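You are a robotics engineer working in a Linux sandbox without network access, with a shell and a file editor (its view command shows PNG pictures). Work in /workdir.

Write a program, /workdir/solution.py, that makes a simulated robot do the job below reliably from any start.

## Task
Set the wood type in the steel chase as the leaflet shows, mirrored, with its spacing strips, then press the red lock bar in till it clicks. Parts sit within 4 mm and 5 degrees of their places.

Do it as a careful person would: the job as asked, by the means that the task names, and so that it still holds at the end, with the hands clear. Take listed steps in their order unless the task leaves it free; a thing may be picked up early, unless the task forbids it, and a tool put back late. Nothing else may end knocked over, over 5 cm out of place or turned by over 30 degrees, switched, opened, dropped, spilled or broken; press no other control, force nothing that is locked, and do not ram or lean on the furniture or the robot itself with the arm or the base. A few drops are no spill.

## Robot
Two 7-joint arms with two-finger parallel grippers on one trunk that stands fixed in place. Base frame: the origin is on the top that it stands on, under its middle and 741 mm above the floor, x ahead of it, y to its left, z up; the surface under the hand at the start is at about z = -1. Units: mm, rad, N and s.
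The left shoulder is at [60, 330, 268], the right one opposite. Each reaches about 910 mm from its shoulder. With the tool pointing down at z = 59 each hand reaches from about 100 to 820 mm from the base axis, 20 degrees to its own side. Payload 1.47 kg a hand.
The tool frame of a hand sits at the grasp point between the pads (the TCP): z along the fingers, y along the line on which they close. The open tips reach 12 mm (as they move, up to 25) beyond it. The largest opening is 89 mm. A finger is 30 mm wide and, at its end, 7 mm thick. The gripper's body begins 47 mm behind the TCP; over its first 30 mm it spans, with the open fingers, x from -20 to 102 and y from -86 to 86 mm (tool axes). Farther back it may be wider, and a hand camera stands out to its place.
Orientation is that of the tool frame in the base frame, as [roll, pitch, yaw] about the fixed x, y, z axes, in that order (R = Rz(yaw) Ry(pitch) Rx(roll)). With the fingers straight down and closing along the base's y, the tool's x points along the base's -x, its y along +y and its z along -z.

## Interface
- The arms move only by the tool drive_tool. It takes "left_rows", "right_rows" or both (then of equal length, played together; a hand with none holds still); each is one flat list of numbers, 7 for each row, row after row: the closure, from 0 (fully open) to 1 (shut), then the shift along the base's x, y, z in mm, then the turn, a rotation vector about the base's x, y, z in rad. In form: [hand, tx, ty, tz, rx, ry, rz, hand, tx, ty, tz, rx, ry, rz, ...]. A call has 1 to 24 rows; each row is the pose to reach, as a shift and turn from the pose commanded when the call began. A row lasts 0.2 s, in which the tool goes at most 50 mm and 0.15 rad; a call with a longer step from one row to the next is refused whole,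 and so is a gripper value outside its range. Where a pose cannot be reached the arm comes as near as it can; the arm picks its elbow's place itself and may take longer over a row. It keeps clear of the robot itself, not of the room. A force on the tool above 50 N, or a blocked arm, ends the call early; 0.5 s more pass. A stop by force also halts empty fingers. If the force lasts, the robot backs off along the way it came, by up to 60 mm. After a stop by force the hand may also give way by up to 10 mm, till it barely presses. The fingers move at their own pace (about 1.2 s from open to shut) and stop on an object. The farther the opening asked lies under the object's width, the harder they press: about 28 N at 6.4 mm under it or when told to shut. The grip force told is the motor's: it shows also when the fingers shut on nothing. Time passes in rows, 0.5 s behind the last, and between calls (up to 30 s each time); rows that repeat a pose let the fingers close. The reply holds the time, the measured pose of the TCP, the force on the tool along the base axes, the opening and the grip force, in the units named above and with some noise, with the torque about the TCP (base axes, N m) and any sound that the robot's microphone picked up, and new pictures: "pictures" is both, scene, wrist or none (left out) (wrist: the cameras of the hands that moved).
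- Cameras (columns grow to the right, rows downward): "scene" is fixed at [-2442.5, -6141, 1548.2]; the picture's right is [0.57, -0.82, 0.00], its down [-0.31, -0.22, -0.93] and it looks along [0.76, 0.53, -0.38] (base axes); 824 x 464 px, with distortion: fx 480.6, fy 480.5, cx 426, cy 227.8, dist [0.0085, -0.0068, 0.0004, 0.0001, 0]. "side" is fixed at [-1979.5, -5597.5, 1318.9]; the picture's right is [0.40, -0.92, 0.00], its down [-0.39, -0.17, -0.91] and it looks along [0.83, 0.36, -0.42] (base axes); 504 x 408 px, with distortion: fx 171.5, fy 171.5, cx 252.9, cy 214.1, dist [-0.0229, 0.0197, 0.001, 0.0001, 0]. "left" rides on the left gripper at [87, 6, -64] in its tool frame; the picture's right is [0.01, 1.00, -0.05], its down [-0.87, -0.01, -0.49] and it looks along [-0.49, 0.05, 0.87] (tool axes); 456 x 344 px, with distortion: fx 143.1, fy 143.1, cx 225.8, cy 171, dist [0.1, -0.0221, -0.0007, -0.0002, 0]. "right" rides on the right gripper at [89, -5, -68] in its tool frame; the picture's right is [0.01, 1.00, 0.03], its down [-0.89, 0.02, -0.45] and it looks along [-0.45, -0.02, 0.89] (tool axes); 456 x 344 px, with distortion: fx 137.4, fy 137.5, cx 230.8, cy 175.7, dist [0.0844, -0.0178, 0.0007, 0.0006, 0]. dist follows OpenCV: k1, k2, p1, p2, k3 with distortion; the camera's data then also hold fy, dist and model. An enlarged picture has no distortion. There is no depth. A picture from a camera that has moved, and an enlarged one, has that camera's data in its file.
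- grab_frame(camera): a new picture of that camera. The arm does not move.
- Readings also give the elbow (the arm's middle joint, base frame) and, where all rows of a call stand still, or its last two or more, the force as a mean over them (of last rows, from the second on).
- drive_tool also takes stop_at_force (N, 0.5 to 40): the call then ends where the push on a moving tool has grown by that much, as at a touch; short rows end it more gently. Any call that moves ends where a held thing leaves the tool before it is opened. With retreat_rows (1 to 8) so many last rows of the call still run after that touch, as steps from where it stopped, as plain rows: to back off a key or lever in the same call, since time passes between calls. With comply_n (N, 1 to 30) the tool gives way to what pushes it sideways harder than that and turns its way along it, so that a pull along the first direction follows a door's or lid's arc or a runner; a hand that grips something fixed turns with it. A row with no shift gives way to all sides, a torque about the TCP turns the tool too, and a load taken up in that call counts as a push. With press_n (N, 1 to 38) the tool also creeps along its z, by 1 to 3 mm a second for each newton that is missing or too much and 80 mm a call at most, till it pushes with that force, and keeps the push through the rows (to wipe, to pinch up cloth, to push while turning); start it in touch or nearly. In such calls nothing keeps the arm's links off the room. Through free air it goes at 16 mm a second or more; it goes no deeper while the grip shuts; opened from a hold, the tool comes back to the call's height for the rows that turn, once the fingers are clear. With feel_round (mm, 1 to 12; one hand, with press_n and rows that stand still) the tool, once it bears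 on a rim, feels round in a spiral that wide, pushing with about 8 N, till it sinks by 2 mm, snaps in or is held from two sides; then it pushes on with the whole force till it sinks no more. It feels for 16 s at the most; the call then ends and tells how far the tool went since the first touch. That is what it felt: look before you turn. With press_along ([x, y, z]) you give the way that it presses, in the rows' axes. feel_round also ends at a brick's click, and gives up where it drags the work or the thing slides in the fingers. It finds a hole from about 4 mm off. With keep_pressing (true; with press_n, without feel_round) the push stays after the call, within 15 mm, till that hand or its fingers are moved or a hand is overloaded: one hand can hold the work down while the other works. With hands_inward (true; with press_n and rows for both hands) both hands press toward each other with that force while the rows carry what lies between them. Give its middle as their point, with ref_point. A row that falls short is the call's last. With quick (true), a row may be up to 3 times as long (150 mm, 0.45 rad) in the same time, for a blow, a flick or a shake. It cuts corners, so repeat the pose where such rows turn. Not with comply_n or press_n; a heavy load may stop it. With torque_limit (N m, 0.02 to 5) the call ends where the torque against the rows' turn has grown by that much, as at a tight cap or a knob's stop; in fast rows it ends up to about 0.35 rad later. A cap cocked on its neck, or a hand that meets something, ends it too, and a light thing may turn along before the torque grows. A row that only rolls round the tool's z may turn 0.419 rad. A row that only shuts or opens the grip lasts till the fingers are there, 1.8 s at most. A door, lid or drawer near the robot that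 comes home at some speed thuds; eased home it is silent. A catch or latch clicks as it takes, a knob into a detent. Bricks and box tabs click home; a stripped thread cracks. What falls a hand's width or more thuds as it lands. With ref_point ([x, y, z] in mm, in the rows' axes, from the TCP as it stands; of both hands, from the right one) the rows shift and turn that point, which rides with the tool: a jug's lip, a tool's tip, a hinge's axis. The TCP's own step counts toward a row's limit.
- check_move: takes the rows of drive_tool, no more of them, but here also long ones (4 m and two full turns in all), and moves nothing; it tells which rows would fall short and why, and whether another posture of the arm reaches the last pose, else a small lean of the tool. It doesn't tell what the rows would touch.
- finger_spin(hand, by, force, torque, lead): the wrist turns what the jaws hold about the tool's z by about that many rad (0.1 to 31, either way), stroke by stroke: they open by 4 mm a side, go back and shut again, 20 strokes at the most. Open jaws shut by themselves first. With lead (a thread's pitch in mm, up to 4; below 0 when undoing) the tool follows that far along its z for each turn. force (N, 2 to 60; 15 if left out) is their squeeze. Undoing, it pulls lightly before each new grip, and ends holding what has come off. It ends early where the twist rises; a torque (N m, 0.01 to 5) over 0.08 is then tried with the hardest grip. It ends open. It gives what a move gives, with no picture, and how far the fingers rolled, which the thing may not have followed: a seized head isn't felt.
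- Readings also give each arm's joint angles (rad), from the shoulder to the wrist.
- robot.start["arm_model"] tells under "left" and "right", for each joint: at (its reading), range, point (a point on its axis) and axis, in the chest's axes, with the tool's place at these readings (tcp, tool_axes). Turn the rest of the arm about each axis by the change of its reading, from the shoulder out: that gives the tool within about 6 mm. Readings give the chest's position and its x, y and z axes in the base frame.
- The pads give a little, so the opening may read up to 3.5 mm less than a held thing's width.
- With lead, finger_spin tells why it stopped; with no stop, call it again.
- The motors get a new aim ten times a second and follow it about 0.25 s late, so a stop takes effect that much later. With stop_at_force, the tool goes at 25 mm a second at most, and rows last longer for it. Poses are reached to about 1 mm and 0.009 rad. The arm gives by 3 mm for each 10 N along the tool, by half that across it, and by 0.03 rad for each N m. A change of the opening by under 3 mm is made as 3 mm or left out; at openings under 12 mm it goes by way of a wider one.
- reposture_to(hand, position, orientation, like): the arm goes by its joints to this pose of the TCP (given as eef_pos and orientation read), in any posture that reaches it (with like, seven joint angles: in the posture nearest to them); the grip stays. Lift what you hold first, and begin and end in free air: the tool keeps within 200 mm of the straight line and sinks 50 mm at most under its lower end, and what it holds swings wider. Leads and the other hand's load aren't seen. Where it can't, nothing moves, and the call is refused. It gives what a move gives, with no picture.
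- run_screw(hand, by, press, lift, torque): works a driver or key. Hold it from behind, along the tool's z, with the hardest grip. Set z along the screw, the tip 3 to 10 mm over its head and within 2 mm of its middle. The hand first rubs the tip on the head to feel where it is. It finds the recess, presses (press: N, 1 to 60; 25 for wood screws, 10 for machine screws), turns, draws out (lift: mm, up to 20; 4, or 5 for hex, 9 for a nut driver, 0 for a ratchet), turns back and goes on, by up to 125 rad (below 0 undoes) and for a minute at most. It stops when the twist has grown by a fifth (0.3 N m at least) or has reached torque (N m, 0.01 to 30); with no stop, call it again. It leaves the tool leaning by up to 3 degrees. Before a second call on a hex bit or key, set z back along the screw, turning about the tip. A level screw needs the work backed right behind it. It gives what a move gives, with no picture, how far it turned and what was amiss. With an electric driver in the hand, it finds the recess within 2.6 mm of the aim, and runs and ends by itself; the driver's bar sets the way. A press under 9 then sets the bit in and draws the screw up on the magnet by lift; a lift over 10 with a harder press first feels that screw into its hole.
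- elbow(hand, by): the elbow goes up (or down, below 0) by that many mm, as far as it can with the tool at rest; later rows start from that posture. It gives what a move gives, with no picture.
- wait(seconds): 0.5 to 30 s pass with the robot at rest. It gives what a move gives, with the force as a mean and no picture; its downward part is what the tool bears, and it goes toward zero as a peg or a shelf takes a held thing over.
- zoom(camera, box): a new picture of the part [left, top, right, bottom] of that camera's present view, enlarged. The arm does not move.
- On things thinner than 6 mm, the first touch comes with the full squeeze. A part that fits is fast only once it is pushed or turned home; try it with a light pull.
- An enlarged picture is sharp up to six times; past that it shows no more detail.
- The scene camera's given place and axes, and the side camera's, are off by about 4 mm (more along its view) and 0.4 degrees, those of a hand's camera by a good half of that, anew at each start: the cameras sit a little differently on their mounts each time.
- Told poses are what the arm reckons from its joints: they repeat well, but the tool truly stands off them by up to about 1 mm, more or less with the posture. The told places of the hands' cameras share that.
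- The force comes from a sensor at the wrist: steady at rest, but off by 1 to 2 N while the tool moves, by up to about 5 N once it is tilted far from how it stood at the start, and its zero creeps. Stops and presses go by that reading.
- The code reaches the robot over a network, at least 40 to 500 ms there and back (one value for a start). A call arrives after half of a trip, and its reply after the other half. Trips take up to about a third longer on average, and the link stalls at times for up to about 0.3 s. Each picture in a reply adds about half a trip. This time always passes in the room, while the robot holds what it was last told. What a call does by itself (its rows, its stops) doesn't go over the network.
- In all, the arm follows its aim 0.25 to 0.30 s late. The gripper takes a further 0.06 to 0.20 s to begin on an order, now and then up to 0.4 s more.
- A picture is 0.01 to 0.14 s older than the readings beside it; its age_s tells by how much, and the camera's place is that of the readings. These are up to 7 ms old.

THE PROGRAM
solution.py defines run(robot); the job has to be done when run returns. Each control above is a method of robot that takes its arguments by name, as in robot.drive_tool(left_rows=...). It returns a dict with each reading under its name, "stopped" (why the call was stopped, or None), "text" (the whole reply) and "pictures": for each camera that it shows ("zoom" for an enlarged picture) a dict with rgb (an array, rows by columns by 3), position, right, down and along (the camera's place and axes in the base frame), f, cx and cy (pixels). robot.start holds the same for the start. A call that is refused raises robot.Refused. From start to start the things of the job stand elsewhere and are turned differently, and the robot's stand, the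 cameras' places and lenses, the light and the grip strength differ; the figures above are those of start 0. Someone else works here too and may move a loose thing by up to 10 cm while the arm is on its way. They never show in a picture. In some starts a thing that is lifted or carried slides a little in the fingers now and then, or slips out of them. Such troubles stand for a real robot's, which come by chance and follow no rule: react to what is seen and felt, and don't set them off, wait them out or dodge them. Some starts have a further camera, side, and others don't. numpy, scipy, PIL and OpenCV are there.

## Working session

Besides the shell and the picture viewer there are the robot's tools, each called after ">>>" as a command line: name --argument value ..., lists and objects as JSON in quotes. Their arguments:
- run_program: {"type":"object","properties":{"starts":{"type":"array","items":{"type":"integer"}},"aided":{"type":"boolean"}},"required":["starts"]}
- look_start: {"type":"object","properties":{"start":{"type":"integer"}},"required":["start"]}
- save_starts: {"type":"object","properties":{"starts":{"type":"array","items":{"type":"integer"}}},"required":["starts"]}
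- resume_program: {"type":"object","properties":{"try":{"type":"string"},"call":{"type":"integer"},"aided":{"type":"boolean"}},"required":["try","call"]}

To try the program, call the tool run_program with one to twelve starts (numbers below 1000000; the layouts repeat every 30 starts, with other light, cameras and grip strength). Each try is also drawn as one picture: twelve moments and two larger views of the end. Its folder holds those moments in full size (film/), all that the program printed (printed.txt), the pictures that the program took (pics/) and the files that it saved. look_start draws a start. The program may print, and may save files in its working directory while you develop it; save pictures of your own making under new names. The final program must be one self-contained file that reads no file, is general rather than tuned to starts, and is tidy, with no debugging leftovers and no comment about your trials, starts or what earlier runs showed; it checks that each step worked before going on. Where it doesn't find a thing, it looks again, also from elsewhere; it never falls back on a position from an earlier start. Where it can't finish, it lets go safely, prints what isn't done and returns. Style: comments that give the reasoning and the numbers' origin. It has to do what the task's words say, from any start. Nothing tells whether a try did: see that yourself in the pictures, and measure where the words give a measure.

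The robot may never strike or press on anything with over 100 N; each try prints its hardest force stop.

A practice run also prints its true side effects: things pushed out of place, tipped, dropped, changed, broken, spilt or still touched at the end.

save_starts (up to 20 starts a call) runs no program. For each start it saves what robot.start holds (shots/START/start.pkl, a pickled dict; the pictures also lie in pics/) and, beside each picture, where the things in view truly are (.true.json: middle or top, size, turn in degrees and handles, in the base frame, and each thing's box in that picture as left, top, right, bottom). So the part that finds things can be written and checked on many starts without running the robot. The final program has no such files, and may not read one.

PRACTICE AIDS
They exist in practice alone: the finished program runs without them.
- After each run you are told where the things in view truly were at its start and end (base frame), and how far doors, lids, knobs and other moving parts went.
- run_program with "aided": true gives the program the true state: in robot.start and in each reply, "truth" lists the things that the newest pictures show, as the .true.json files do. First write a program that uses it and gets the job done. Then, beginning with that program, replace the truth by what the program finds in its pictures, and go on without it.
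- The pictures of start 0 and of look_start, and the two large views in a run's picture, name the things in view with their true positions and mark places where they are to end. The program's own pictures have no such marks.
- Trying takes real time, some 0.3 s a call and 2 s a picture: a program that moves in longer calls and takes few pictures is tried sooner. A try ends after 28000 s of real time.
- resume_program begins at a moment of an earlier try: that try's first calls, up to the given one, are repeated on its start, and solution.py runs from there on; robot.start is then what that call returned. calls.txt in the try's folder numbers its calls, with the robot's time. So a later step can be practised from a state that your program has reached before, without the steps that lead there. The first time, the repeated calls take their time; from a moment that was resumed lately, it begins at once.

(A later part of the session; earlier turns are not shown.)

```bash
cd /workdir; cat src/30_vision.py src/40_arm.py
```

```text
# --------------------------------------------------------------------------------------
# Pictures, and fitting a thing's outlines to them
# --------------------------------------------------------------------------------------

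def camera_pose(data):
    matrix = pose(*data["position"])
    axes = np.array([data["right"], data["down"], data["along"]]).T
    matrix[:3, :3] = Rotation.from_matrix(axes).as_matrix()
    return matrix


class Picture:
    """Enlarged tiles taken from one place, joined and white-balanced."""

    def __init__(self, tiles, arm):
        self.arm = arm
        self.told = camera_pose(tiles[-1])
        self.hand = hand_boxes(self.told @ inv(arm.mount), arm.gap)
        self.f = max(tile["f"] for tile in tiles)
        centres = [np.array([tile["cx"], tile["cy"]]) * self.f / tile["f"] for tile in tiles]
        self.centre = np.max(centres, 0)
        size = np.max([np.array(tile["rgb"].shape[1::-1]) * self.f / tile["f"] - centre
                       for tile, centre in zip(tiles, centres)], 0) + self.centre
        size = tuple(np.round(size).astype(int).tolist())
        self.rgb = np.full((size[1], size[0], 3), np.nan, np.float32)
        for tile, centre in zip(tiles, centres):
            warp = np.c_[np.eye(2) * self.f / tile["f"], self.centre - centre]
            rgb = cv2.warpAffine(tile["rgb"].astype(np.float32), warp, size, borderValue=(np.nan,) * 3)
            new, old = np.isfinite(rgb[..., 0]), np.isfinite(self.rgb[..., 0])
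            if (new & old).sum() > 100:  # each tile has an exposure of its own
                rgb *= (self.rgb[new & old].mean(0) + 1) / (rgb[new & old].mean(0) + 1)
            self.rgb[new] = rgb[new]
        # Table, chase, paper and robot are all grey, and they fill most of any picture.
        pixels = self.rgb[::4, ::4].reshape(-1, 3) + 1
        grey = pixels[(pixels.max(1) < 1.45 * pixels.min(1)) & (pixels.min(1) > 30) & (pixels.max(1) < 250)]
        if len(grey) > 100:
            self.rgb /= np.median(grey / grey.mean(1, keepdims=True), 0)
        light = self.rgb.mean(2)
        self.light = cv2.blur(np.nan_to_num(light), (61, 61)) / (cv2.blur(np.float32(light >= 0), (61, 61)) + 1e-6)

    @property
    def camera(self):
        return self.told @ self.arm.mount_error

    def project(self, points):
        """Pixels of points, and the pixels that a millimetre takes there."""
        seen = apply(inv(self.camera), points)
        scale = self.f / np.maximum(seen[..., 2], 1.0)
        return seen[..., :2] * scale[..., None] + self.centre, scale

    def visible(self, outline, where, blockers):
        eye = self.camera[:3, 3]
        outline = silhouette(outline, apply(inv(where), eye))
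        return outline[~hidden(eye, apply(where, outline["point"]), [*blockers, *self.hand])]

    def trace(self, outline, where):
        """An outline's pixels and scales, and its directions along and outward."""
        pixels, scale = self.project(apply(where, outline["point"]))
        along, outward = (self.project(apply(where, outline["point"] + 0.3 * way))[0] - pixels
                          for way in (outline["along"], outline["faces"][:, 0]))
        along /= norm(along, axis=1, keepdims=True) + 1e-9
        across = along[:, ::-1] * [1, -1]
        return pixels, scale, along, across * np.sign((outward * across).sum(1, keepdims=True))

    def sample(self, pixels, image=None):
        """Colours at a grid of pixels; not a number outside the picture."""
        image = self.rgb if image is None else image
        if not pixels.size:
            return np.zeros(pixels.shape[:2] + image.shape[2:])
        pixels = np.clip(pixels, -9, 9000).astype(np.float32)
        return cv2.remap(image, pixels, None, cv2.INTER_LINEAR, borderValue=(np.nan,) * 3)

    def tinted(self, tint, most=0.5):
        """How much more of a tint there is at each pixel than in the grey around. A sheet fills
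        its own surroundings, but is brighter than the exposure makes the table (about 110).
        Wood is told from red paint by its share of green, and metal from both by its darkest colour."""
        if tuple(tint) == SHEET:
            return np.clip((self.rgb @ np.float32(tint) - 120) / 100, 0, 0.7)
        if tuple(tint) == GREY:
            return self.rgb.min(2) / (self.light + 15) - 0.4
        rgb = np.minimum(self.rgb, self.rgb[..., [1, 1, 2]]) if tuple(tint) == WOOD else self.rgb
        return np.clip((rgb @ np.float32(tint) - self.light * float(sum(tint))) / (self.light + 15), -most, most)


class Edges:
    """Where a picture shows the outline of a thing that lies near a guessed pose."""

    def __init__(self, picture, outline, where, reach, glare):
        self.picture = picture
        pixels, scale, along, across = picture.trace(outline, where)
        spacing = np.maximum(reach * scale, 2.5) / 8
        line = pixels[:, None] + (np.arange(-12, 13) * spacing[:, None])[..., None] * across[:, None]
        width = (np.maximum(0.5 * scale, 0.7)[:, None] * along)[:, None]
        rgb = np.mean([picture.sample(line + k * width) for k in (-1, -0.5, 0, 0.5, 1)], 0)
        seen = np.isfinite(rgb).all((1, 2))
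        rgb = np.nan_to_num(rgb / (rgb.mean((1, 2), keepdims=True) + 15))
        change = (rgb[:, :-4] + rgb[:, 1:-3] - rgb[:, 3:-1] - rgb[:, 4:]) / 2
        # Where a top may glare white, a change of brightness counts a little as well.
        grey = np.where((outline["tint"] == GREY).all(1, keepdims=True), 1, 0.3 * glare)
        fall = np.maximum((change * outline["tint"][:, None]).sum(2), grey * np.abs(change.mean(2)))
        steps, rows = np.arange(-10, 11), np.arange(len(outline))[:, None]
        peak = 2 + np.argmax((fall * (1 - (steps / 12) ** 2))[:, 2:-2], 1)[:, None]
        weight = np.maximum(fall - 0.5 * fall[rows, peak], 0)
        hill = np.cumsum(weight == 0, 1)
        weight *= hill == hill[rows, peak]
        offset = weight @ steps / (weight.sum(1) + 1e-9) * spacing
        # Samples closer than the blur see only a part of an edge's contrast.
        strong = fall[rows, peak][:, 0] > 0.07 * np.minimum(spacing, 1)

        found = seen & strong
        self.features, self.counts = outline["feature"][found], np.bincount(outline["feature"][seen], minlength=6)
        self.points, self.scale, self.across = outline["point"][found], scale[found], across[found]
        self.marks = (pixels + offset[:, None] * across)[found]

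    def misses(self, where):
        """How far, in mm, the outline at this pose runs from the edges that were found."""
        pixels = self.picture.project(apply(where, self.points))[0]
        return ((pixels - self.marks) * self.across).sum(1) / self.scale

    def hits(self, where):
        return np.abs(self.misses(where)) < np.maximum(0.6, 0.9 / self.scale)


def adjust(pictures, outline, poses_for, spread, reaches, blockers=(), glare=False):
    """Fit unknowns, each expected within its spread of zero, so that the outline at the
    poses poses_for(unknowns) lies on the edges of the pictures. The search for edges
    narrows through reaches (mm); stray edges are weighted down."""
    spread = np.array(spread, float)
    x = np.zeros(len(spread))
    outlines = [picture.visible(outline, where, blockers) for picture, where in zip(pictures, poses_for(x))]
    for reach in reaches:
        edges = [Edges(*view, reach, glare) for view in zip(pictures, outlines, poses_for(x * spread))]

        def misses(y):
            return np.concatenate([e.misses(where) for e, where in zip(edges, poses_for(y * spread))])

        base = misses(x)
        slopes = np.array([(misses(x + 0.01 * unit) - base) / 0.01 for unit in np.eye(len(x))]).T
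        step = np.zeros(len(x))
        for width in (1, 0.5, 0.3, 0.2):
            weight = 4 / (1 + ((base + slopes @ step) / (width * reach)) ** 2)
            normal = slopes.T * weight
            step = np.linalg.solve(normal @ slopes + np.eye(len(x)), -normal @ base - x)
        x += step
    return x * spread, edges


class Fit:
    """The pose of a thing from pictures, given the spread of its shifts and turns about a
    pivot. score is the share of its visible outline that lies on an edge, weakest the same
    for the worst of its features, evidence the count of hits less misses, and seen the
    share of its outline that is in the best view."""

    def __init__(self, pictures, outline, guess, spread, reaches, blockers=(), glare=True, pivot=None):
        pivot = guess if pivot is None else pivot
        local = inv(pivot) @ guess
        change, edges = adjust(pictures, outline, lambda x: [pivot @ pose(*x) @ local] * len(pictures),
                               spread, reaches, blockers, glare)
        self.where = pivot @ pose(*change) @ local
        hits = sum(np.bincount(e.features[e.hits(self.where)], minlength=6) for e in edges)
        counts = sum(e.counts for e in edges)
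        self.evidence = 2 * hits.sum() - counts.sum()
        self.score = hits.sum() / max(counts.sum(), 20)
        self.weakest = (hits / np.maximum(counts, 1))[:5][counts[:5] >= 5].min(initial=self.score)
        self.seen = max(e.counts.sum() for e in edges) / (len(outline) / 2)
        # Wrong letters and wood grain reach a score of about 0.6, or miss a feature.
        self.worth = self.seen * max(self.score - 0.6, 0) / 0.4 * min(1, 0.2 + 2 * self.weakest)


def likely_places(pictures, kind, level, count):
    """Up to count poses at which the pictures, laid out as a map, are most like the key of
    a thing that lies on this level: tinted just inside its outline, and not just outside."""
    key, cell = moved(kind.key, inv(kind.key_middle)), 1.2 + kind.grain / 2.5
    eye = np.mean([picture.camera[:3, 3] for picture in pictures], 0)
    frame = pose(*eye[:2], level + kind.key_middle[2, 3], rz=yaw_of(pictures[0].camera))
    extent = 1.5 * eye[2] + max(apart(picture.camera, frame) for picture in pictures)
    steps = np.arange(-extent, extent, cell)
    grid = apply(frame, np.stack(np.meshgrid(steps, steps, 0), -1)[:, :, 0])
    maps = np.array([picture.sample(picture.project(grid)[0], picture.tinted(key["tint"][0]))
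                     for picture in pictures])
    # What stands above or below the level shifts from view to view, and fades in the sum.
    plan = np.nansum(maps, 0) / np.sqrt(np.maximum(np.isfinite(maps).sum(0), 1))
    plan = cv2.GaussianBlur(np.float32(plan), (0, 0), kind.grain / cell / 2)
    x, y, width, height = cv2.boundingRect(cv2.dilate(np.uint8(np.abs(plan) > 0.2), np.ones((7, 7))))
    if not width:
        return []
    plan, grid = plan[y:y + height, x:x + width], grid[y:y + height, x:x + width]

    radius = norm(key["point"], axis=1).max()
    size = int((radius + kind.grain) / cell) + 1
    turns = np.linspace(0, kind.period, int(kind.period * radius / (2.5 + kind.grain)) + 1, endpoint=False)
    answers = []
    for turn in turns:
        stencil = np.zeros((2 * size + 1,) * 2, np.float32)
        for sign in (1, -1):
            points = apply(pose(rz=turn), key["point"] - sign * kind.grain * key["faces"][:, 0])
            columns, rows = np.round(points[:, :2] / cell).astype(int).T + size
            np.add.at(stencil, (rows, columns), sign / len(key))
        answers.append(cv2.filter2D(plan, -1, stencil, borderType=cv2.BORDER_CONSTANT))
    answers = np.array(answers)
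    best = answers.max(0)
    peaks = sorted(zip(*np.nonzero((best > 0.08) & (best == cv2.dilate(best, np.ones((11, 11)))))),
                   key=lambda peak: -best[peak])
    # A key may not tell which way round its thing is.
    return [[pose(*grid[row, column], rz=turns[answers[:, row, column].argmax()] + yaw_of(frame) + half)
             @ inv(kind.key_middle) for half in np.arange(0, kind.period, np.pi)] for row, column in peaks[:count]]


def likely_poses(pictures, kind, seeds, place, solids):
    """Poses in any attitude at which the pictures are most like a part that has fallen onto the
    solids near a place on the table. Random poses, half of them flat, are varied for as long
    as that makes their outlines more tinted inside and less outside, and lets them rest on
    something. That finds the body; its ways up and the seeds then compete in the same manner."""
    outline = moved(kind.outline[::3], inv(kind.middle))
    points, faces = outline["point"], outline["faces"]
    on_body, grey = outline["feature"] > 0, (outline["tint"] == GREY).all(1)
    tints = outline["tint"][[on_body.argmax(), on_body.argmin()]]
    images = [cv2.GaussianBlur(np.dstack([picture.tinted(tint, 1) for tint in tints]), (0, 0), 1.5)
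              for picture in pictures]
    inner = np.array(list(itertools.product(*(np.linspace(-x, x, int(x / 8) + 2) for x in kind.size / 2 - 3))))
    levers = np.sqrt((kind.size ** 2).sum() - kind.size ** 2) / 2
    heights, origin = np.full((701, 701), place[2, 3], np.float32), place[:2, 3] - 350  # a map with 1 mm cells
    for corners in sorted((apply(frame, CUBE * half) for frame, half, _ in solids), key=lambda at: at[:, 2].max()):
        cv2.fillConvexPoly(heights, cv2.convexHull(np.int32(corners[:, :2] - origin)), corners[:, 2].max())

    def placed(poses, local):
        return local @ poses[:, :3, :3].transpose(0, 2, 1) + poses[:, None, :3, 3]

    def sunk(poses):
        inside = placed(poses, inner)
        cells = np.int32(inside[..., :2] - origin).clip(0, 700)
        return (heights[cells[..., 1], cells[..., 0]] - inside[..., 2]).max(1) + 3

    def rate(poses, depth):
        outward = np.where(on_body[:, None], depth * faces.sum(1), kind.grain * faces[:, 0])
        sides = [placed(poses, points + sign * outward) for sign in (-1, 1)]
        total = 0
        for picture, image in zip(pictures, images):
            eyes = np.einsum("nji,nj->ni", poses[:, :3, :3], picture.camera[:3, 3] - poses[:, :3, 3])
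            first, second = (eyes @ faces[:, i].T > (faces[:, i] * points).sum(1) for i in (0, 1))
            steep = eyes[:, 2:] - points[:, 2] > outline["lowest"].clip(None, 0) * norm(eyes, axis=1, keepdims=True)
            shows = (first != second) & (on_body | steep)
            samples = np.array([picture.sample(picture.project(side)[0], image) for side in sides])
            inside, outside = np.where(on_body, samples[..., 0], samples[..., 1])
            # Even pale wood has a tint of 0.25, and a stronger edge is no likelier the right one.
            step = np.where(grey, np.abs(inside - outside), inside - outside)
            merit = step.clip(0, 0.25) - (0.25 * on_body - inside).clip(0, 0.25)
            total += (np.nan_to_num(merit) * shows).mean(1)
        return total / len(pictures) - 0.003 * (np.abs(sunk(poses)) - 3).clip(0)

    def shaken(poses, shift, turn):
        changes = np.tile(np.eye(4), (len(poses), 1, 1))
        changes[:, :3, :3] = Rotation.from_rotvec(RANDOM.normal(size=(len(poses), 3)) * turn).as_matrix()
        changes[:, :3, 3] = RANDOM.normal(size=(len(poses), 3)) * shift
        return poses @ changes
< truncated lines 258-297 >
... each."""
    if kind.name == "leaflet":  # too large for one view; its key is one edge, and fits anywhere along it
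        places = sum(likely_places(pictures, kind, level, 50), [pose()])
        poses = [place @ pose(x) for place in places for x in range(-40, 41, 10)]
        contrasts, candidates = contrast(pictures, kind.outline[::2], poses), []
        for _ in range(3):
            best = poses[contrasts.argmax()]
            contrasts[[apart(best, other) < 70 for other in poses]] = -np.inf
            candidates += [(picture, [best]) for picture in pictures]
    else:
        candidates = [(picture, ways) for picture in pictures for ways in likely_places([picture], kind, level, 4)]
    reaches = 2 * kind.grain, kind.grain, 2, 1.5
    fits = [max((Fit([picture], kind.outline, way, (5, 5, 2, 0, 0, 0.1), reaches, glare=False) for way in ways),
                key=lambda fit: fit.worth) for picture, ways in candidates]
    return [(fit.worth + sum(other.worth for other in fits if apart(fit.where, other.where) < 18), fit.where)
            for fit in fits if fit.worth > 0]


# --------------------------------------------------------------------------------------
# The arms
# --------------------------------------------------------------------------------------

# From robot.start["arm_model"] with all readings turned back to zero: the joints turn
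# about z, y, z, y, z, y, z, and these are the steps from each joint to the next.
LINKS = np.array([[0, 0, 0], [0, 0, 0], [52.5, 0, 293], [-77.5, 0, 342.5], [0, 0, 0],
                  [-76, 0, 97], [0, 0, 149.8]])
JOINT_MARGIN = np.array([0.3, 0.3, 0.3, 0.04, 0.3, 0.3, 0.13])  # at a limit the elbow drops
JOINT_COMFORT = np.array([0.4, 0.2, 0.4, 0.15, 0.4, 0.15, 0.5])  # to spare for corrections
LEVERS = np.array([600, 500, 300, 400, 200, 250, 100])  # about how far the hand goes for a radian
ALOFT = 345.0  # the tool's height at which the fingers clear the leaflet (265 high)
# From the robot's description: the largest opening, half a finger's width, and the mm that
# the arm gives along the tool for each N.
FULL_GAP, PAD_HALF, GIVE = 89.0, 15.0, 0.3
# Steps per row of 0.2 s. A stop comes 0.3 s late, so speed sets how hard a touch is. The
# force reads up to 2 N off in motion, so no stop is set below 3 N.
DESCENT = 2.4  # where nothing should be in the way
FEELING = 0.5  # where a touch is expected


def tip_reach(gap):
    """How far the fingertips stand beyond the TCP: they swing on 55 mm links, from
    12 mm when open to 25 mm."""
    return np.sqrt(55.0 ** 2 - (gap / 2 - 9.0) ** 2) - 30.0


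def hand_boxes(tool, gap):
    """Pads, finger backs, knuckles and body (measured with the other hand's camera)."""
    tip, y = tip_reach(gap), gap / 2
    solids = [box(tool, (-27, -52, -160), (27, 52, -42))]
    for s in (-1, 1):
        solids += [box(tool, (-16, s * (y - 0.5), tip - 42), (16, s * (y + 7), tip + 1)),
                   box(tool, (-10, s * y, tip - 42), (10, s * (y + 13), tip - 6)),
                   box(tool, (-15, s * (y - 8), -50), (15, s * (y + 25), tip - 38)),
                   box(tool, (-9, s * y, -70), (9, s * (y + 48), tip - 50))]
    return solids


def hand_balls(gap):
    """The same with camera and wrist, as balls (x, y, z, radius) in the tool frame, for keeping it clear."""
    tip, y = tip_reach(gap), gap / 2
    balls = [(91, 0, -87, 24), (55, 0, -115, 15), (-42, 0, -96, 22), (-42, 0, -117, 22),
             (0, 0, -165, 40), (0, 0, -210, 40), (0, 0, -255, 42)]
    for s in (-1, 1):
        balls += [(0, s * 25, -72, 32), (0, s * 14, -120, 38), (0, s * (y + 34), tip - 74, 15),
                  (0, s * (y + 20), tip - 58, 12), (0, s * (y + 7), tip - 44, 12)]
        balls += [(x, s * (y + 3), tip - z, 3.2) for x in (-12, -4, 4, 12) for z in (3.2, 18, 34)]
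        balls += [(x, s * (y + 9), tip - z, 3.2) for x in (-6, 6) for z in (10, 22)]
    return np.array(balls, float)


class Arm:
    """One arm: its readings, kinematics, camera and plain moves."""

    def __init__(self, robot, name):
        self.robot, self.name = robot, name
        start = robot.start
        model = start["arm_model"][name]
        self.shoulder = np.add(model["point"][0], start["chest position"])
        self.side = np.sign(self.shoulder[1])
        self.sense = np.ones(7)  # one arm counts its z joints the other way round
        self.sense[::2] = np.sign(model["axis"][0][2])
        self.low = np.array(model["range"])[:, 0] + JOINT_MARGIN
        self.high = np.array(model["range"])[:, 1] - JOINT_MARGIN
        self.low[[3, 5]] = 0.7, 0.2  # the elbow is straight at 0.4 rad and the wrist at 0
        self.held = None  # the part in the fingers
        self.hold = None  # its pose in the tool frame
        self.clicked = False  # whether a catch was heard while this arm worked
        self.mishaps = []  # tool poses that were refused or met something
        self.falls = []  # tool poses at which a part slipped out
        self.trail = []  # the stations by which the hand has come
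        # It waits stretched out to the rear: a folded arm's elbow would be in the other's way.
        self.rest = self.from_polar(self.side * 2.45, 550, ALOFT, self.side * np.pi / 2)
        self.rest_joints = self.solve(self.rest)[0][0]
        self.read(start)
        self.aim = self.tool  # the commanded pose, from which drive_tool's rows count
        self.closure = 0.0
        self.lens = start["pictures"][name]
        self.mount = inv(self.tool) @ camera_pose(self.lens)
        self.mount_error, self.calibrated = np.eye(4), False
        self.table = 0.0  # the table's height as this arm reckons it

    def read(self, reply):
        """Take in a reply. Fingers that close to the opening asked have lost their part."""
        self.tool = pose(*reply[self.name + "_eef_pos"])
        self.tool[:3, :3] = Rotation.from_euler("xyz", reply[self.name + "_orientation"]).as_matrix()
        self.joints = np.array(reply[self.name + "_joint angles"]) * self.sense
        self.gap = reply[self.name + "_finger_gap"]
        self.force = np.array(reply[self.name + "_ft_force"])
        self.clicked |= any(sound in str(reply.get("heard")) for sound in ("snap", "click"))
        if self.held and (self.gap < FULL_GAP * (1 - self.closure) + 3 or "left the tool" in str(reply["stopped"])):
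            part, self.held, self.aim = self.held, None, self.tool
            part.where = None
            self.falls.append(self.tool)
            raise Trouble(f"the {part.name} slipped out of the fingers")
        return reply

    # Kinematics, for many postures at once.

    def chain(self, joints):
        """The tool poses, and the origins and axes of the seven links."""
        turn, origin = np.eye(3), np.tile(self.shoulder, (len(joints), 1))
        origins, turns = [], []
        for i, link in enumerate(LINKS):
            turn = turn @ Rotation.from_rotvec(joints[:, [i]] * np.eye(3)[2 - i % 2]).as_matrix()
            origins.append(origin)
            turns.append(turn)
            origin = origin + turn @ link
        tools = np.tile(np.eye(4), (len(joints), 1, 1))
        tools[:, :3, :3], tools[:, :3, 3] = turn * [-1, -1, 1], origin
        return tools, origins, turns

    def solve(self, tools):
        """Elbow-up postures for tool poses, and which of the poses they reach."""
        tools = np.array(tools).reshape(-1, 4, 4)
        wrist = tools[:, :3, 3] - tools[:, :3, 2] * LINKS[5:, 2].sum() - self.shoulder
        joints = np.tile([0, 0.1, 0, 2.2, 0, 0.85, 0], (len(tools), 1))
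        joints[:, 0] = np.arctan2(wrist[:, 1], wrist[:, 0])
        joints[:, 6] = wrap(joints[:, 0] - np.arctan2(tools[:, 1, 0], tools[:, 0, 0]))
        free = np.array([1, 1, 0, 1, 1, 1, 1])  # the third joint at zero keeps the elbow up
        for _ in range(16):
            now, origins, turns = self.chain(joints)
            miss = np.hstack([(tools - now)[:, :3, 3] / 300, rotvec(tools @ inv(now))])
            if np.abs(miss).max() < 1e-4:
                break
            axes = [turns[i][:, :, 2 - i % 2] for i in range(7)]
            jacobian = free * np.stack([np.hstack([np.cross(a, now[:, :3, 3] - o) / 300, a])
                                        for a, o in zip(axes, origins)], 2)
            across = jacobian.transpose(0, 2, 1)
            step = (across @ np.linalg.solve(jacobian @ across + 1e-5 * np.eye(6), miss[..., None]))[..., 0]
            joints += step / np.maximum(1, np.abs(step).max(1, keepdims=True) / 0.4)
        joints[:, 6] = wrap(joints[:, 6])
        return joints, (np.abs(miss).max(1) < 1e-3) & (self.ease(joints) > 0)

    def ease(self, joints):
        """How far postures are from the nearest joint limit, as a share of what is comfortable."""
        return (np.minimum(joints - self.low, self.high - joints) / JOINT_COMFORT).min(1)

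    def balls(self, joints, in_hand):
        """The arm in these postures, with balls that ride on the tool, as centres and radii.
        The first five are the shoulder and upper arm, the next five the forearm, sized from pictures."""
        tools, origins, turns = self.chain(joints)
        links = [(0, 0, 0, 0, 55), (0, 0, -80, 0, 52), (1, 0, -80, 70, 48), (1, 0, -40, 140, 55),
                 (2, 10, 0, 210, 55), (3, 0, 0, 0, 85), (3, -50, 0, 90, 80), (3, -77, 0, 180, 50),
                 (3, -77, 0, 260, 60), (4, 0, 0, 0, 65)]
        centres = np.stack([origins[i] + turns[i] @ at for i, *at, _ in links], 1)
        riders = in_hand[:, :3] @ tools[:, :3, :3].transpose(0, 2, 1) + tools[:, None, :3, 3]
        return np.hstack([centres, riders]), np.r_[[link[-1] for link in links], in_hand[:, 3]]

    def hand_and_load(self):
        """The balls that ride on the tool now."""
        if not self.held:
            return hand_balls(self.gap)
        load = self.held.balls()
        return np.vstack([hand_balls(self.gap), np.c_[apply(self.hold, load[:, :3]), load[:, 3]]])

    def polar(self, tool):
        """A pose as (bearing, radius, height, spin, lean about two axes) round the shoulder.
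        Straight lines in these numbers go round the arm's own foot and never take the
        last joint through its stop."""
        x, y = tool[:2, 3] - self.shoulder[:2]
        bearing = np.arctan2(y, x)
        local = pose(rz=-bearing) @ tool
        axis = np.cross([0, 0, -1], local[:3, 2])
        lean = axis / (norm(axis) + 1e-12) * lean_of(local @ DOWN)
        spin = yaw_of(pose(0, 0, 0, *-lean) @ local)
        last_joint = self.solve(tool)[0][0, 6]
        spin = wrap(spin + last_joint) - last_joint
        return np.array([bearing, np.hypot(x, y), tool[2, 3], spin, lean[0], lean[1]])

    def from_polar(self, bearing, radius, height, spin=0.0, lean_x=0.0, lean_y=0.0):
        return (pose(*self.shoulder[:2], rz=bearing) @ pose(radius, 0, height, lean_x, lean_y)
                @ pose(rz=spin) @ DOWN)

    def stations(self, corners):
        """Poses along straight lines between polar poses, so close together that a move by
        the joints from one to the next keeps near those lines."""
        tools = []
        for a, b in zip(corners, corners[1:]):
            change = np.abs(b - a) / [1.1, 170, 200, 7, 0.5, 0.5]
            count = int(np.ceil(change.max() - 0.02))
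            tools += [self.from_polar(*(a + (b - a) * (i + 1) / count)) for i in range(count)]
        return [*tools[:-1], self.from_polar(*corners[-1])]

    # Moves.

    def drive(self, *goals, step=25.0, **options):
        """Go through poses in straight lines, step mm to a row. Returns the last reply;
        after a stop the remaining rows are left out."""
        tools, last = [], self.aim
        for goal in goals:
            shift, turn = goal[:3, 3] - last[:3, 3], rotvec(goal @ inv(last))
            count = int(max(norm(shift) / step, norm(turn) / min(0.14, step / 80))) + 1
            for share in np.arange(1, count + 1) / count:
                tools.append(pose(0, 0, 0, *turn * share) @ last)
                tools[-1][:3, 3] = last[:3, 3] + shift * share
            last = goal
        while tools:
            rows = []
            for tool in tools[:24]:
                turn = rotvec(tool @ inv(self.aim))
                if norm(turn) > 2.9:  # a rotation vector flips over at half a turn
                    break
                rows.append([self.closure, *(tool[:3, 3] - self.aim[:3, 3]), *turn])
            reply = self.read(self.robot.drive_tool(**{self.name + "_rows": np.ravel(rows).tolist()}, **options))
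            self.aim, tools = tools[len(rows) - 1], tools[len(rows):]
            miss = inv(self.aim) @ self.tool
            if reply["stopped"]:
                self.aim = self.tool
                break
            if "press_n" in options:
                self.aim = raised(self.tool, -GIVE * self.force[2])
            elif norm(miss[:3, 3]) > 8 + GIVE * norm(self.force) or norm(rotvec(miss)) > 0.05:
                self.mishaps += [self.aim] * 4
                self.aim = self.tool
                raise Blocked(f"the {self.name} arm fell short of a pose")
        return reply

    def reposture(self, tool):
        """Go by the joints to a pose, in the elbow-up posture; long rows let the elbow drift."""
        joints = self.solve(tool)[0][0]
        reply = self.read(self.robot.reposture_to(
            hand=self.name, position=tool[:3, 3].tolist(), like=(joints * self.sense).tolist(),
            orientation=Rotation.from_matrix(tool[:3, :3]).as_euler("xyz").tolist()))
        self.aim = self.tool if reply["stopped"] else tool
        if reply["stopped"]:
            raise Blocked(f"the {self.name} arm was stopped: {reply['stopped']}")

    def set_gap(self, gap):
        closure = float(np.clip(1 - gap / FULL_GAP, 0, 1))
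        if abs(closure - self.closure) > 0.01:
            self.closure = closure
            self.drive(self.aim, self.aim)

    def zoom(self, low, high):
        """An enlarged picture of the view between two corners, given as x / z and y / z in
        the camera's axes."""
        lens = self.lens
        height, width = lens["rgb"].shape[:2]
        corners = np.clip([low, high], -1.7, 1.7)
        square = np.minimum((corners ** 2).sum(1, keepdims=True), 3)
        corners = corners * (1 + lens["dist"][0] * square + lens["dist"][1] * square ** 2)
        corners = corners * lens["f"] + [lens["cx"], lens["cy"]]
        size = np.array([width, height])
        half = np.clip((corners[1] - corners[0]) / 2, size / 12, size / 2)  # sharp up to six times
        middle = np.clip(corners.mean(0), half, size - half)
        reply = self.robot.zoom(camera=self.name, box=np.r_[middle - half, middle + half].tolist())
        return reply["pictures"]["zoom"]

    def look_at(self, points):
        """An enlarged picture that holds these points."""
        seen = apply(inv(self.tool @ self.mount), points)
        seen = seen[:, :2] / np.maximum(seen[:, 2:], 10)
        return Picture([self.zoom(seen.min(0), seen.max(0))], self)
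```

```bash
cd /workdir; sed -n 1,330p src/60_job.py
```

```text
# --------------------------------------------------------------------------------------
# The job
# --------------------------------------------------------------------------------------

RELEASE = 7.0  # how far the fingers open in the chase; more would push on the type


class Grip:
    """A way to take a part: the tool's pose in the part's frame, the width gripped and the
    opening before. tips is the middle between the fingertips, at the height of their
    lowest corner, seen from the stand: the face on which the part is to be laid down."""

    def __init__(self, tips, width, turn, tilt=0.0, slack=13, stand=pose()):
        self.tips, self.width, self.gap, self.stand = tips, width, width + slack, stand
        # Tilted forward, the camera hangs under the hand and has a poor view.
        self.awkwardness = max(-1.2 * tilt, 1.4 * tilt) + norm(tips[:2]) / 70
        self.tool = (stand @ raised(pose(*tips, rz=turn), PAD_HALF * abs(np.sin(tilt)))
                     @ pose(ry=tilt) @ DOWN @ pose(z=-tip_reach(width - 2)))


def setting_grips(kind):
    """The grips with which a part can go into the chase. Those that lean, or are off the
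    middle, are for a chase that stands close to the robot."""
    if kind.name in TYPE:  # above the strips, and not past the side that meets the last letter
        places, y, z, width, slack = [max(0, PAD_HALF + 1.5 - kind.size[0] / 2)], 0, 13.5, 42, 13
    elif kind.name == "lock bar":  # so high on its handle that the fingers' backs clear the type
        places, y, z, width, slack = [0], -4, 15, 12, 8
    else:
        places, y, z, width, slack = [0, -45, 45], 0, 3, 20, 13
    for way, turn in ((1, 0), (-1, np.pi)):
        yield from (Grip((x, y, z), width, turn, 0, slack) for x in places)
        # A leaning pad grips with its lower corner, which is 9 mm off its middle.
        yield from (Grip((-9 * np.sign(tilt) * way, y, min(z, 13.5)), width, turn, tilt, slack)
                    for tilt in (-0.8, -0.5, 0.5, 0.8))


def fetching_grips(kind):
    """Grips to bring a part out from where no setting grip can take it: narrow, high and
    offset ones for a crowd, and leaning ones for the robot's foot. By leaning one way and
    then the other, the hand also turns fallen type over, a quarter turn at a time."""
    for stand, (length, depth, height) in kind.stands():
        if kind.name in TYPE:
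            sides = [((depth, length)[quarter % 2], quarter * np.pi / 2) for quarter in range(4)]
            leaning, upright = [(0, 0, 6)], [(x, 0, z) for x in (0, -8, 8) for z in (6, height - 8.5)]
        else:
            sides, z = [(depth, 0), (depth, np.pi)], 3 if height < depth else height - 7
            leaning, upright = [(x, 0, z) for x in (0, -35, 35)], [(x, 0, z) for x in range(-45, 46, 15)]
        for width, turn in sides:
            yield from (Grip(tips, width, turn, 0.15 * step, 13, stand) for tips in leaning for step in range(-7, 6))
            yield from (Grip(apply(pose(rz=turn), tips), width, turn, 0, 6, stand) for tips in upright)
    if kind.name == "lock bar":  # if it lies aslant in its slot, only the ends of its handle are free
        yield from (Grip((0, -4 - off * np.sign(tilt) * way, 14), 40, way * np.pi / 2, tilt)
                    for off in (4, 8, 13) for way in (-1, 1) for tilt in np.linspace(-0.75, 0.75, 10))


def ways_to_lay(part):
    """The poses in which a part can be let go over a place, the most upright first. A long
    part on its edge can't be turned flat in the hand, so it is let go leaning as far as the
    fingers allow: well past its balance at atan(12 / 20) = 0.54, so that it can't bounce back."""
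    turns = [inv(stand) for stand, _ in part.kind.stands()]
    if part.name not in TYPE:
        turns += [pose(rx=roll) @ turn for turn in turns[1:] for roll in np.outer((0.95, 0.85, 0.75), (-1, 1)).flat]
    for turn in sorted(turns, key=lean_of):
        corners = apply(turn, part.corners())
        yield pose(*-corners.mean(0)[:2], -corners[:, 2].min()) @ turn


def cheapest(options):
    """The arm and the choice of the best of some options (cost, arm, choice), if there are any."""
    return min(options, key=lambda option: option[0], default=(None,) * 3)[1:]


class Job(Bench):
    """The work on the parts."""

    # Taking and laying down.

    def room_at_slot(self, arm, slot, tool, width):
        """The room for the hand at a slot, with the tool at this pose on the part. The fingers
        are meant to come close to the chase and the parts."""
        way = self.way_in(slot)
        tools = [self.chase.where @ at @ tool for at in (raised(way[0], -26), way[-1])]
        return self.room_at(arm, tools, width + RELEASE, [self.chase, slot.part, *self.parts]).min()

    def forget_mishaps(self):
        for arm in self.arms:
            arm.mishaps.clear()

    def setters(self, slot):
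        """The best arms and grips for putting a part into its slot, each with a cost."""
        options = [(self.room_at_slot(arm, slot, grip.tool, grip.width), arm, grip)
                   for arm in self.arms for grip in setting_grips(KINDS[slot.name])]
        options = [(grip.awkwardness - room, arm, grip) for room, arm, grip in options if room > TIGHT]
        if not options and any(arm.mishaps for arm in self.arms):  # then all get another chance
            self.forget_mishaps()
            return self.setters(slot)
        least = min((cost for cost, *_ in options), default=0)
        return [option for option in options if option[0] < least + 0.4]

    def room_for_taking(self, slot, arm, grip, lies, places):
        """The room for a grip on a part that lies in this pose on each of the places. On the
        handle of a level lock bar the fingers just fit beside the set type."""
        snug = slot.name == "lock bar" and lean_of(places[0]) < 0.15
        but = [slot.part, *(other.part for other in self.filled() if snug)]
        return self.room_at(arm, [place @ lies @ grip.tool for place in places], grip.gap, but)

    def choose_grip(self, slot):
        """An arm and a grip that can also set the part, or else ones that can fetch it, if any."""
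        part, setters, options = slot.part, self.setters(slot), []
        if not setters:
            raise GiveUp(f"no hand can reach the place for the {slot.name}")
        for cost, arm, grip in setters:
            room = self.room_for_taking(slot, arm, grip, pose(), [part.where])[0]
            if room > TIGHT:
                cost += apart(part.where, pose(*arm.shoulder)) / 2000 + 0.2 * (arm is not self.busy)
                options.append((cost - room, arm, grip))
        if not options:
            grips = [grip for grip in fetching_grips(part.kind) if lean_of(part.where @ grip.tool @ DOWN) < MOST_LEAN]
            for arm, gap in itertools.product(self.arms, {grip.gap for grip in grips}):
                some = [grip for grip in grips if grip.gap == gap]
                tools = [part.where @ grip.tool for grip in some]
                for grip, tool, room in zip(some, tools, self.room_at(arm, tools, gap)):
                    cost = 2 * lean_of(grip.stand) + max(lean_of(tool @ DOWN), grip.awkwardness) + grip.tips[2] / 40
                    options += [(cost - room, arm, grip)] * bool(room > TIGHT)
        return cheapest(options)

    def ease_out(self, part):
        """Slide a part into the open, with the fingertips on its top; they grip better than
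        the table. Every other time, one that lies aslant is rolled toward its foot instead.
        False if no hand can try that."""
        part.nudges += 1
        roll = 0.15 < lean_of(part.where) < 1.4 and part.nudges % 2
        stand, size = part.kind.stand_for(pose() if roll else part.where)
        top = pose(*apply(part.where @ stand, size * UP), rz=yaw_of(part.where @ stand))
        points, solids = apply(part.where, part.balls()[:, :3]), self.blockers(part)

        def merit(shift):
            """How free the part lies after a shift, less what it would shove on the way."""
            swept = points + np.linspace(0, shift, 9)[:, None]
            spaces = np.min([box_distance(swept, solid) for solid in solids], 0) - 4
            return spaces[-1].clip(None, 20).mean() + 10 * min(spaces.min(), 0) - norm(shift) / 50

        shifts = [top[:3, :2] @ shift for length in (20, 45, 70) for shift in ring(16, length)]
        shift = pose(*-part.kind.size[2] * part.where[:2, 2]) if roll else pose(*max(shifts, key=merit))
        tools = [top @ pose(x * size[0], y, tip_reach(0), rz=quarter * np.pi / 2) @ DOWN
                 for x in (0, -0.25, 0.25) for y in (0, -5, 5) for quarter in range(4)]
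        options = []
        for arm in self.arms:
            rooms = np.min([self.room_at(arm, at @ tools, 0, [part]) for at in (pose(), shift)], 0)
            options += [(apart(tool, top) / 100 + apart(top, pose(*arm.shoulder)) / 2000 - min(room, 0.6), arm, tool)
                        for tool, room in zip(tools, rooms) if room > TIGHT]
        arm, tool = cheapest(options)
        if arm is None:
            return False
        arm.set_gap(0)
        self.travel(arm, raised(tool, HOVER))
        if not arm.drive(raised(tool, 13), step=DESCENT, stop_at_force=6)["stopped"]:  # above the lock bar's handle
            if arm.drive(raised(tool, -3), step=FEELING, stop_at_force=3)["stopped"]:
                arm.drive(shift @ arm.aim, step=1.5 if roll else 4, press_n=8)
                part.where = None if roll else shift @ part.where
        arm.drive(raised(arm.aim, HOVER), step=12)
        return True

    def pick(self, slot):
        """Take up a slot's part. It is measured from just above, since it may have been moved;
        then the opening and a picture have to show that it is in the fingers."""
        part = slot.part
        arm, grip = self.choose_grip(slot)
        if arm is None:  # the map may be out of date, it may be hemmed in, or all has failed by bad luck
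            self.search(part, part.where)
            if self.choose_grip(slot)[0] is None and not self.ease_out(part):
                self.forget_mishaps()
            raise Trouble(f"no hand could get at the {part.name}")
        planned = part.where @ grip.tool
        if grip.gap < arm.gap:
            arm.set_gap(grip.gap)
        self.travel(arm, way_up(planned)[1])
        arm.set_gap(grip.gap)
        self.sight(arm, part)
        if self.remedy(slot) != self.pick:
            return
        tool = part.where @ grip.tool
        rooms = self.room_at(arm, [tool, planned], grip.gap)
        if angle_between(tool, planned) > 0.5 or rooms[0] < min(TIGHT, rooms[1]) - 0.1:
            raise Trouble(f"the {part.name} lies otherwise than it seemed")
        back, above = way_up(tool)
        if arm.drive(raised(above, -8), back, tool, step=DESCENT, stop_at_force=6)["stopped"]:
            arm.mishaps.append(tool)
            arm.drive(back, above, step=12)
            raise Trouble(f"the fingers met something on the way down to the {part.name}")
        arm.set_gap(grip.width - 8)  # the full squeeze comes at 6.4 mm under the width
        if abs(arm.gap - grip.width + 1) > 3.5:  # the pads give a little
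            self.let_go(arm, max(grip.gap, arm.gap + 6))
            raise Trouble(f"the fingers missed the {part.name}")
        arm.held, arm.hold = part, inv(grip.tool)
        if not self.sight_held(arm) and not part.is_trusted():
            arm.held = None
            self.let_go(arm, grip.gap)
            self.search_again(part)
        part.trust = 0
        if self.in_chase(part, part.where):  # straight up, so as not to drag its neighbours along
            back = raised(tool, 30)
        arm.drive(back, above, step=12)

    def let_go(self, arm, gap):
        if arm.held:
            arm.held.where = arm.tool @ arm.hold
        arm.held = None
        arm.set_gap(gap)
        arm.drive(*way_up(arm.aim), step=12)

    def free_places(self, part):
        """Poses for a part on the bare table, the handiest first. Only what lies between other
        things is sure to be table, and within 230 mm of a column both arms are cramped."""
        known = [thing.where[:2, 3] for thing in self.lying()] + [arm.shoulder[:2] for arm in self.arms]
        hull = cv2.convexHull(np.float32(known))
        places = [pose(x, y, self.busy.table, rz=turn * np.pi / 4)
                  for x in range(100, 600, 25) for y in range(-600, 601, 25) for turn in range(8)
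                  if cv2.pointPolygonTest(hull, (x, y), True) > 20]
        points = np.array([apply(place, part.balls()[:, :3]) for place in places])
        free = np.min([box_distance(points, solid).min(1) for solid in self.solids() + self.feet()], 0) - 4
        costs = [apart(place, self.busy.aim) + apart(place, self.chase.where) / 2 - 8 * min(space, 40)
                 - 8 * min(230, *(apart(place, pose(*arm.shoulder)) for arm in self.arms))
                 for place, space in zip(places, free)]
        return [places[i] for i in np.argsort(costs) if free[i] > 12]

    def best_place(self, arm, places, tool, next_grips):
        """The first of the places where there is ample room for the tool at this pose on it, and
        then for one of the next grips; or else the best one, if any."""
        place, best = None, 0
        for some in (places[i:i + 60] for i in range(0, len(places), 60)):
            here = self.room_at(arm, [raised(at, 2) @ tool for at in some], arm.gap + 12)
            then = np.max([np.full(len(some), 0.01)] + [room_for(some) for room_for in next_grips], 0)
            rooms = np.minimum(here, then).clip(None, 0.55) * (here > TIGHT)
            if rooms.max() > best:
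                place, best = some[rooms.argmax()], rooms.max()
            if best > 0.5:
                break
        return place

    def set_aside(self, arm, first_try=True):
        """Lay the held part as upright as the grip allows, and where a hand can take it again:
        to set it, or else to turn it over further."""
        part = arm.held
        slot = next(slot for slot in self.slots + self.strays if slot.part is part)
        places, balls = self.free_places(part), hand_balls(arm.gap + 12)
        for way in ways_to_lay(part):
            tool, lies = way @ inv(arm.hold), way if part.name in TYPE else pose()
            if lean_of(tool @ DOWN) > MOST_LEAN or min(apply(tool, balls[:, :3])[:, 2] - balls[:, 3]) < -1:
                continue
            grips = [option[1:] for option in self.setters(slot)]
            if lean_of(lies) > 1:
                grips = [(other, grip) for other in self.arms for grip in fetching_grips(part.kind)
                         if lean_of(grip.stand) < lean_of(lies) - 1 and 0.6 < lean_of(lies @ grip.tool @ DOWN) < 0.9]
            next_grips = [partial(self.room_for_taking, slot, *grip, lies) for grip in grips]
            place = self.best_place(arm, places, tool, next_grips)
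            if place is not None:
                break
        else:
            raise GiveUp(f"there is no free place for the {part.name}")
        self.travel(arm, raised(place @ tool, HOVER))
        self.sight_held(arm)
        tool = place @ way @ inv(arm.hold)
        arm.drive(raised(tool, HOVER - 8), raised(tool, 1), step=DESCENT, stop_at_force=5)
        # An early touch means that something lies there, or else that the part hangs low.
        if first_try and arm.tool[2, 3] > tool[2, 3] + 10:
            arm.mishaps += [tool] * 2
            arm.drive(raised(tool, HOVER), step=12)
            self.recognise(self.look_round(place))
            return self.set_aside(arm, False)
        arm.held, part.where = None, place @ lies
        self.let_go(arm, arm.gap + 12)

    def empty_hands(self):
        if self.holder():
            self.set_aside(self.holder())

    def search(self, thing, near):
        """A search goes high and far, so nothing is taken along."""
        self.empty_hands()
        super().search(thing, near)

    # Setting.

    def way_in(self, slot):
        """The poses, in the chase's frame, through which a part goes in. The play is hardly
        more than the arm's scatter, so a part comes down clear of its neighbours and then
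        slides up to them; where it fills a gap, it finds one side first. If it has caught, it
        never got to that side, and it goes farther the next time."""
        def at(x, y, z):
            farther = slot.catches % 3 * np.array([-1, slot.name == "lock bar"]) * (not slot.free.all())
            return pose(x, y, z) @ slot.seat @ pose(*farther)

        over = RIM - BED + 2
        if slot.name in TYPE and slot.free[0]:
            return [at(3, -3, 27), at(3, -3, 2), at(-0.6, 0.6, 2), at(-0.3, 0.3, 1)]
        if slot.name in TYPE:  # rubbing on the last letter does no harm, but the wall would stop it
            return [at(4, -3, 27), at(4, -3, over), at(-0.8, -3, over), at(0.4, -3, over),
                    at(0.4, -3, 2), at(0.9, 0.6, 2), at(0.9, 0.3, 1)]

        # Long parts go in with one end dipped, strips with room for a finger beside them.
        length = KINDS[slot.name].size[0]
        play, lane = {"green strip": (1, at(20, 0, 0)), "brown strip": (2, at(0, -20, 0)),
                      "lock bar": (2, at(0, -1, 0))}[slot.name]

        def dipped(clear, z, slope, y=0.0):
            return lane @ pose(clear - (length + play) / 2, y, z, ry=-slope) @ pose(length / 2)

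        way = [dipped(4, 8, 0.06), dipped(-0.8, 8, 0.06), dipped(-0.8, 8, 0), dipped(play / 2, 8, 0)]
        if slot.name == "lock bar":  # it passes the type first, and rests 1.5 mm high on its catch
            return [dipped(4, 27, 0.06, -3), dipped(4, over, 0.06, -3), dipped(4, over, 0.06, 1.5),
                    dipped(4, over, 0.06), *way, dipped(play / 2, 2.5, 0)]
        return [dipped(4, 27, 0.06), *way, dipped(play / 2, 1, 0)]

    def can_set(self, arm, slot):
        """Whether the part sits in the fingers so that they fit into the chase with it."""
        tool = inv(arm.hold)
        pad = apply(tool, [(x, 0, tip_reach(arm.gap) - back) for x in range(-15, 16, 5) for back in (0, 4, 8)])
        fits = arm.held is slot.part and lean_of(tool @ DOWN) < 0.92 and abs(tool[1, 1]) > 0.9
        if slot.name in TYPE:
            fits &= pad[:, 2].min() > 11 and all(pad[pad[:, 2] < 22, 0] > -slot.part.kind.size[0] / 2 - 1)
        elif slot.name == "lock bar":
            fits &= pad[:, 2].min() > 10
        return fits and self.room_at_slot(arm, slot, tool, arm.gap) > TIGHT / 2

    def set_in(self, arm, slot):
        """Put the held part into its slot. It may rub on its neighbours, but is let go only
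        if it has come down to the bed."""
```

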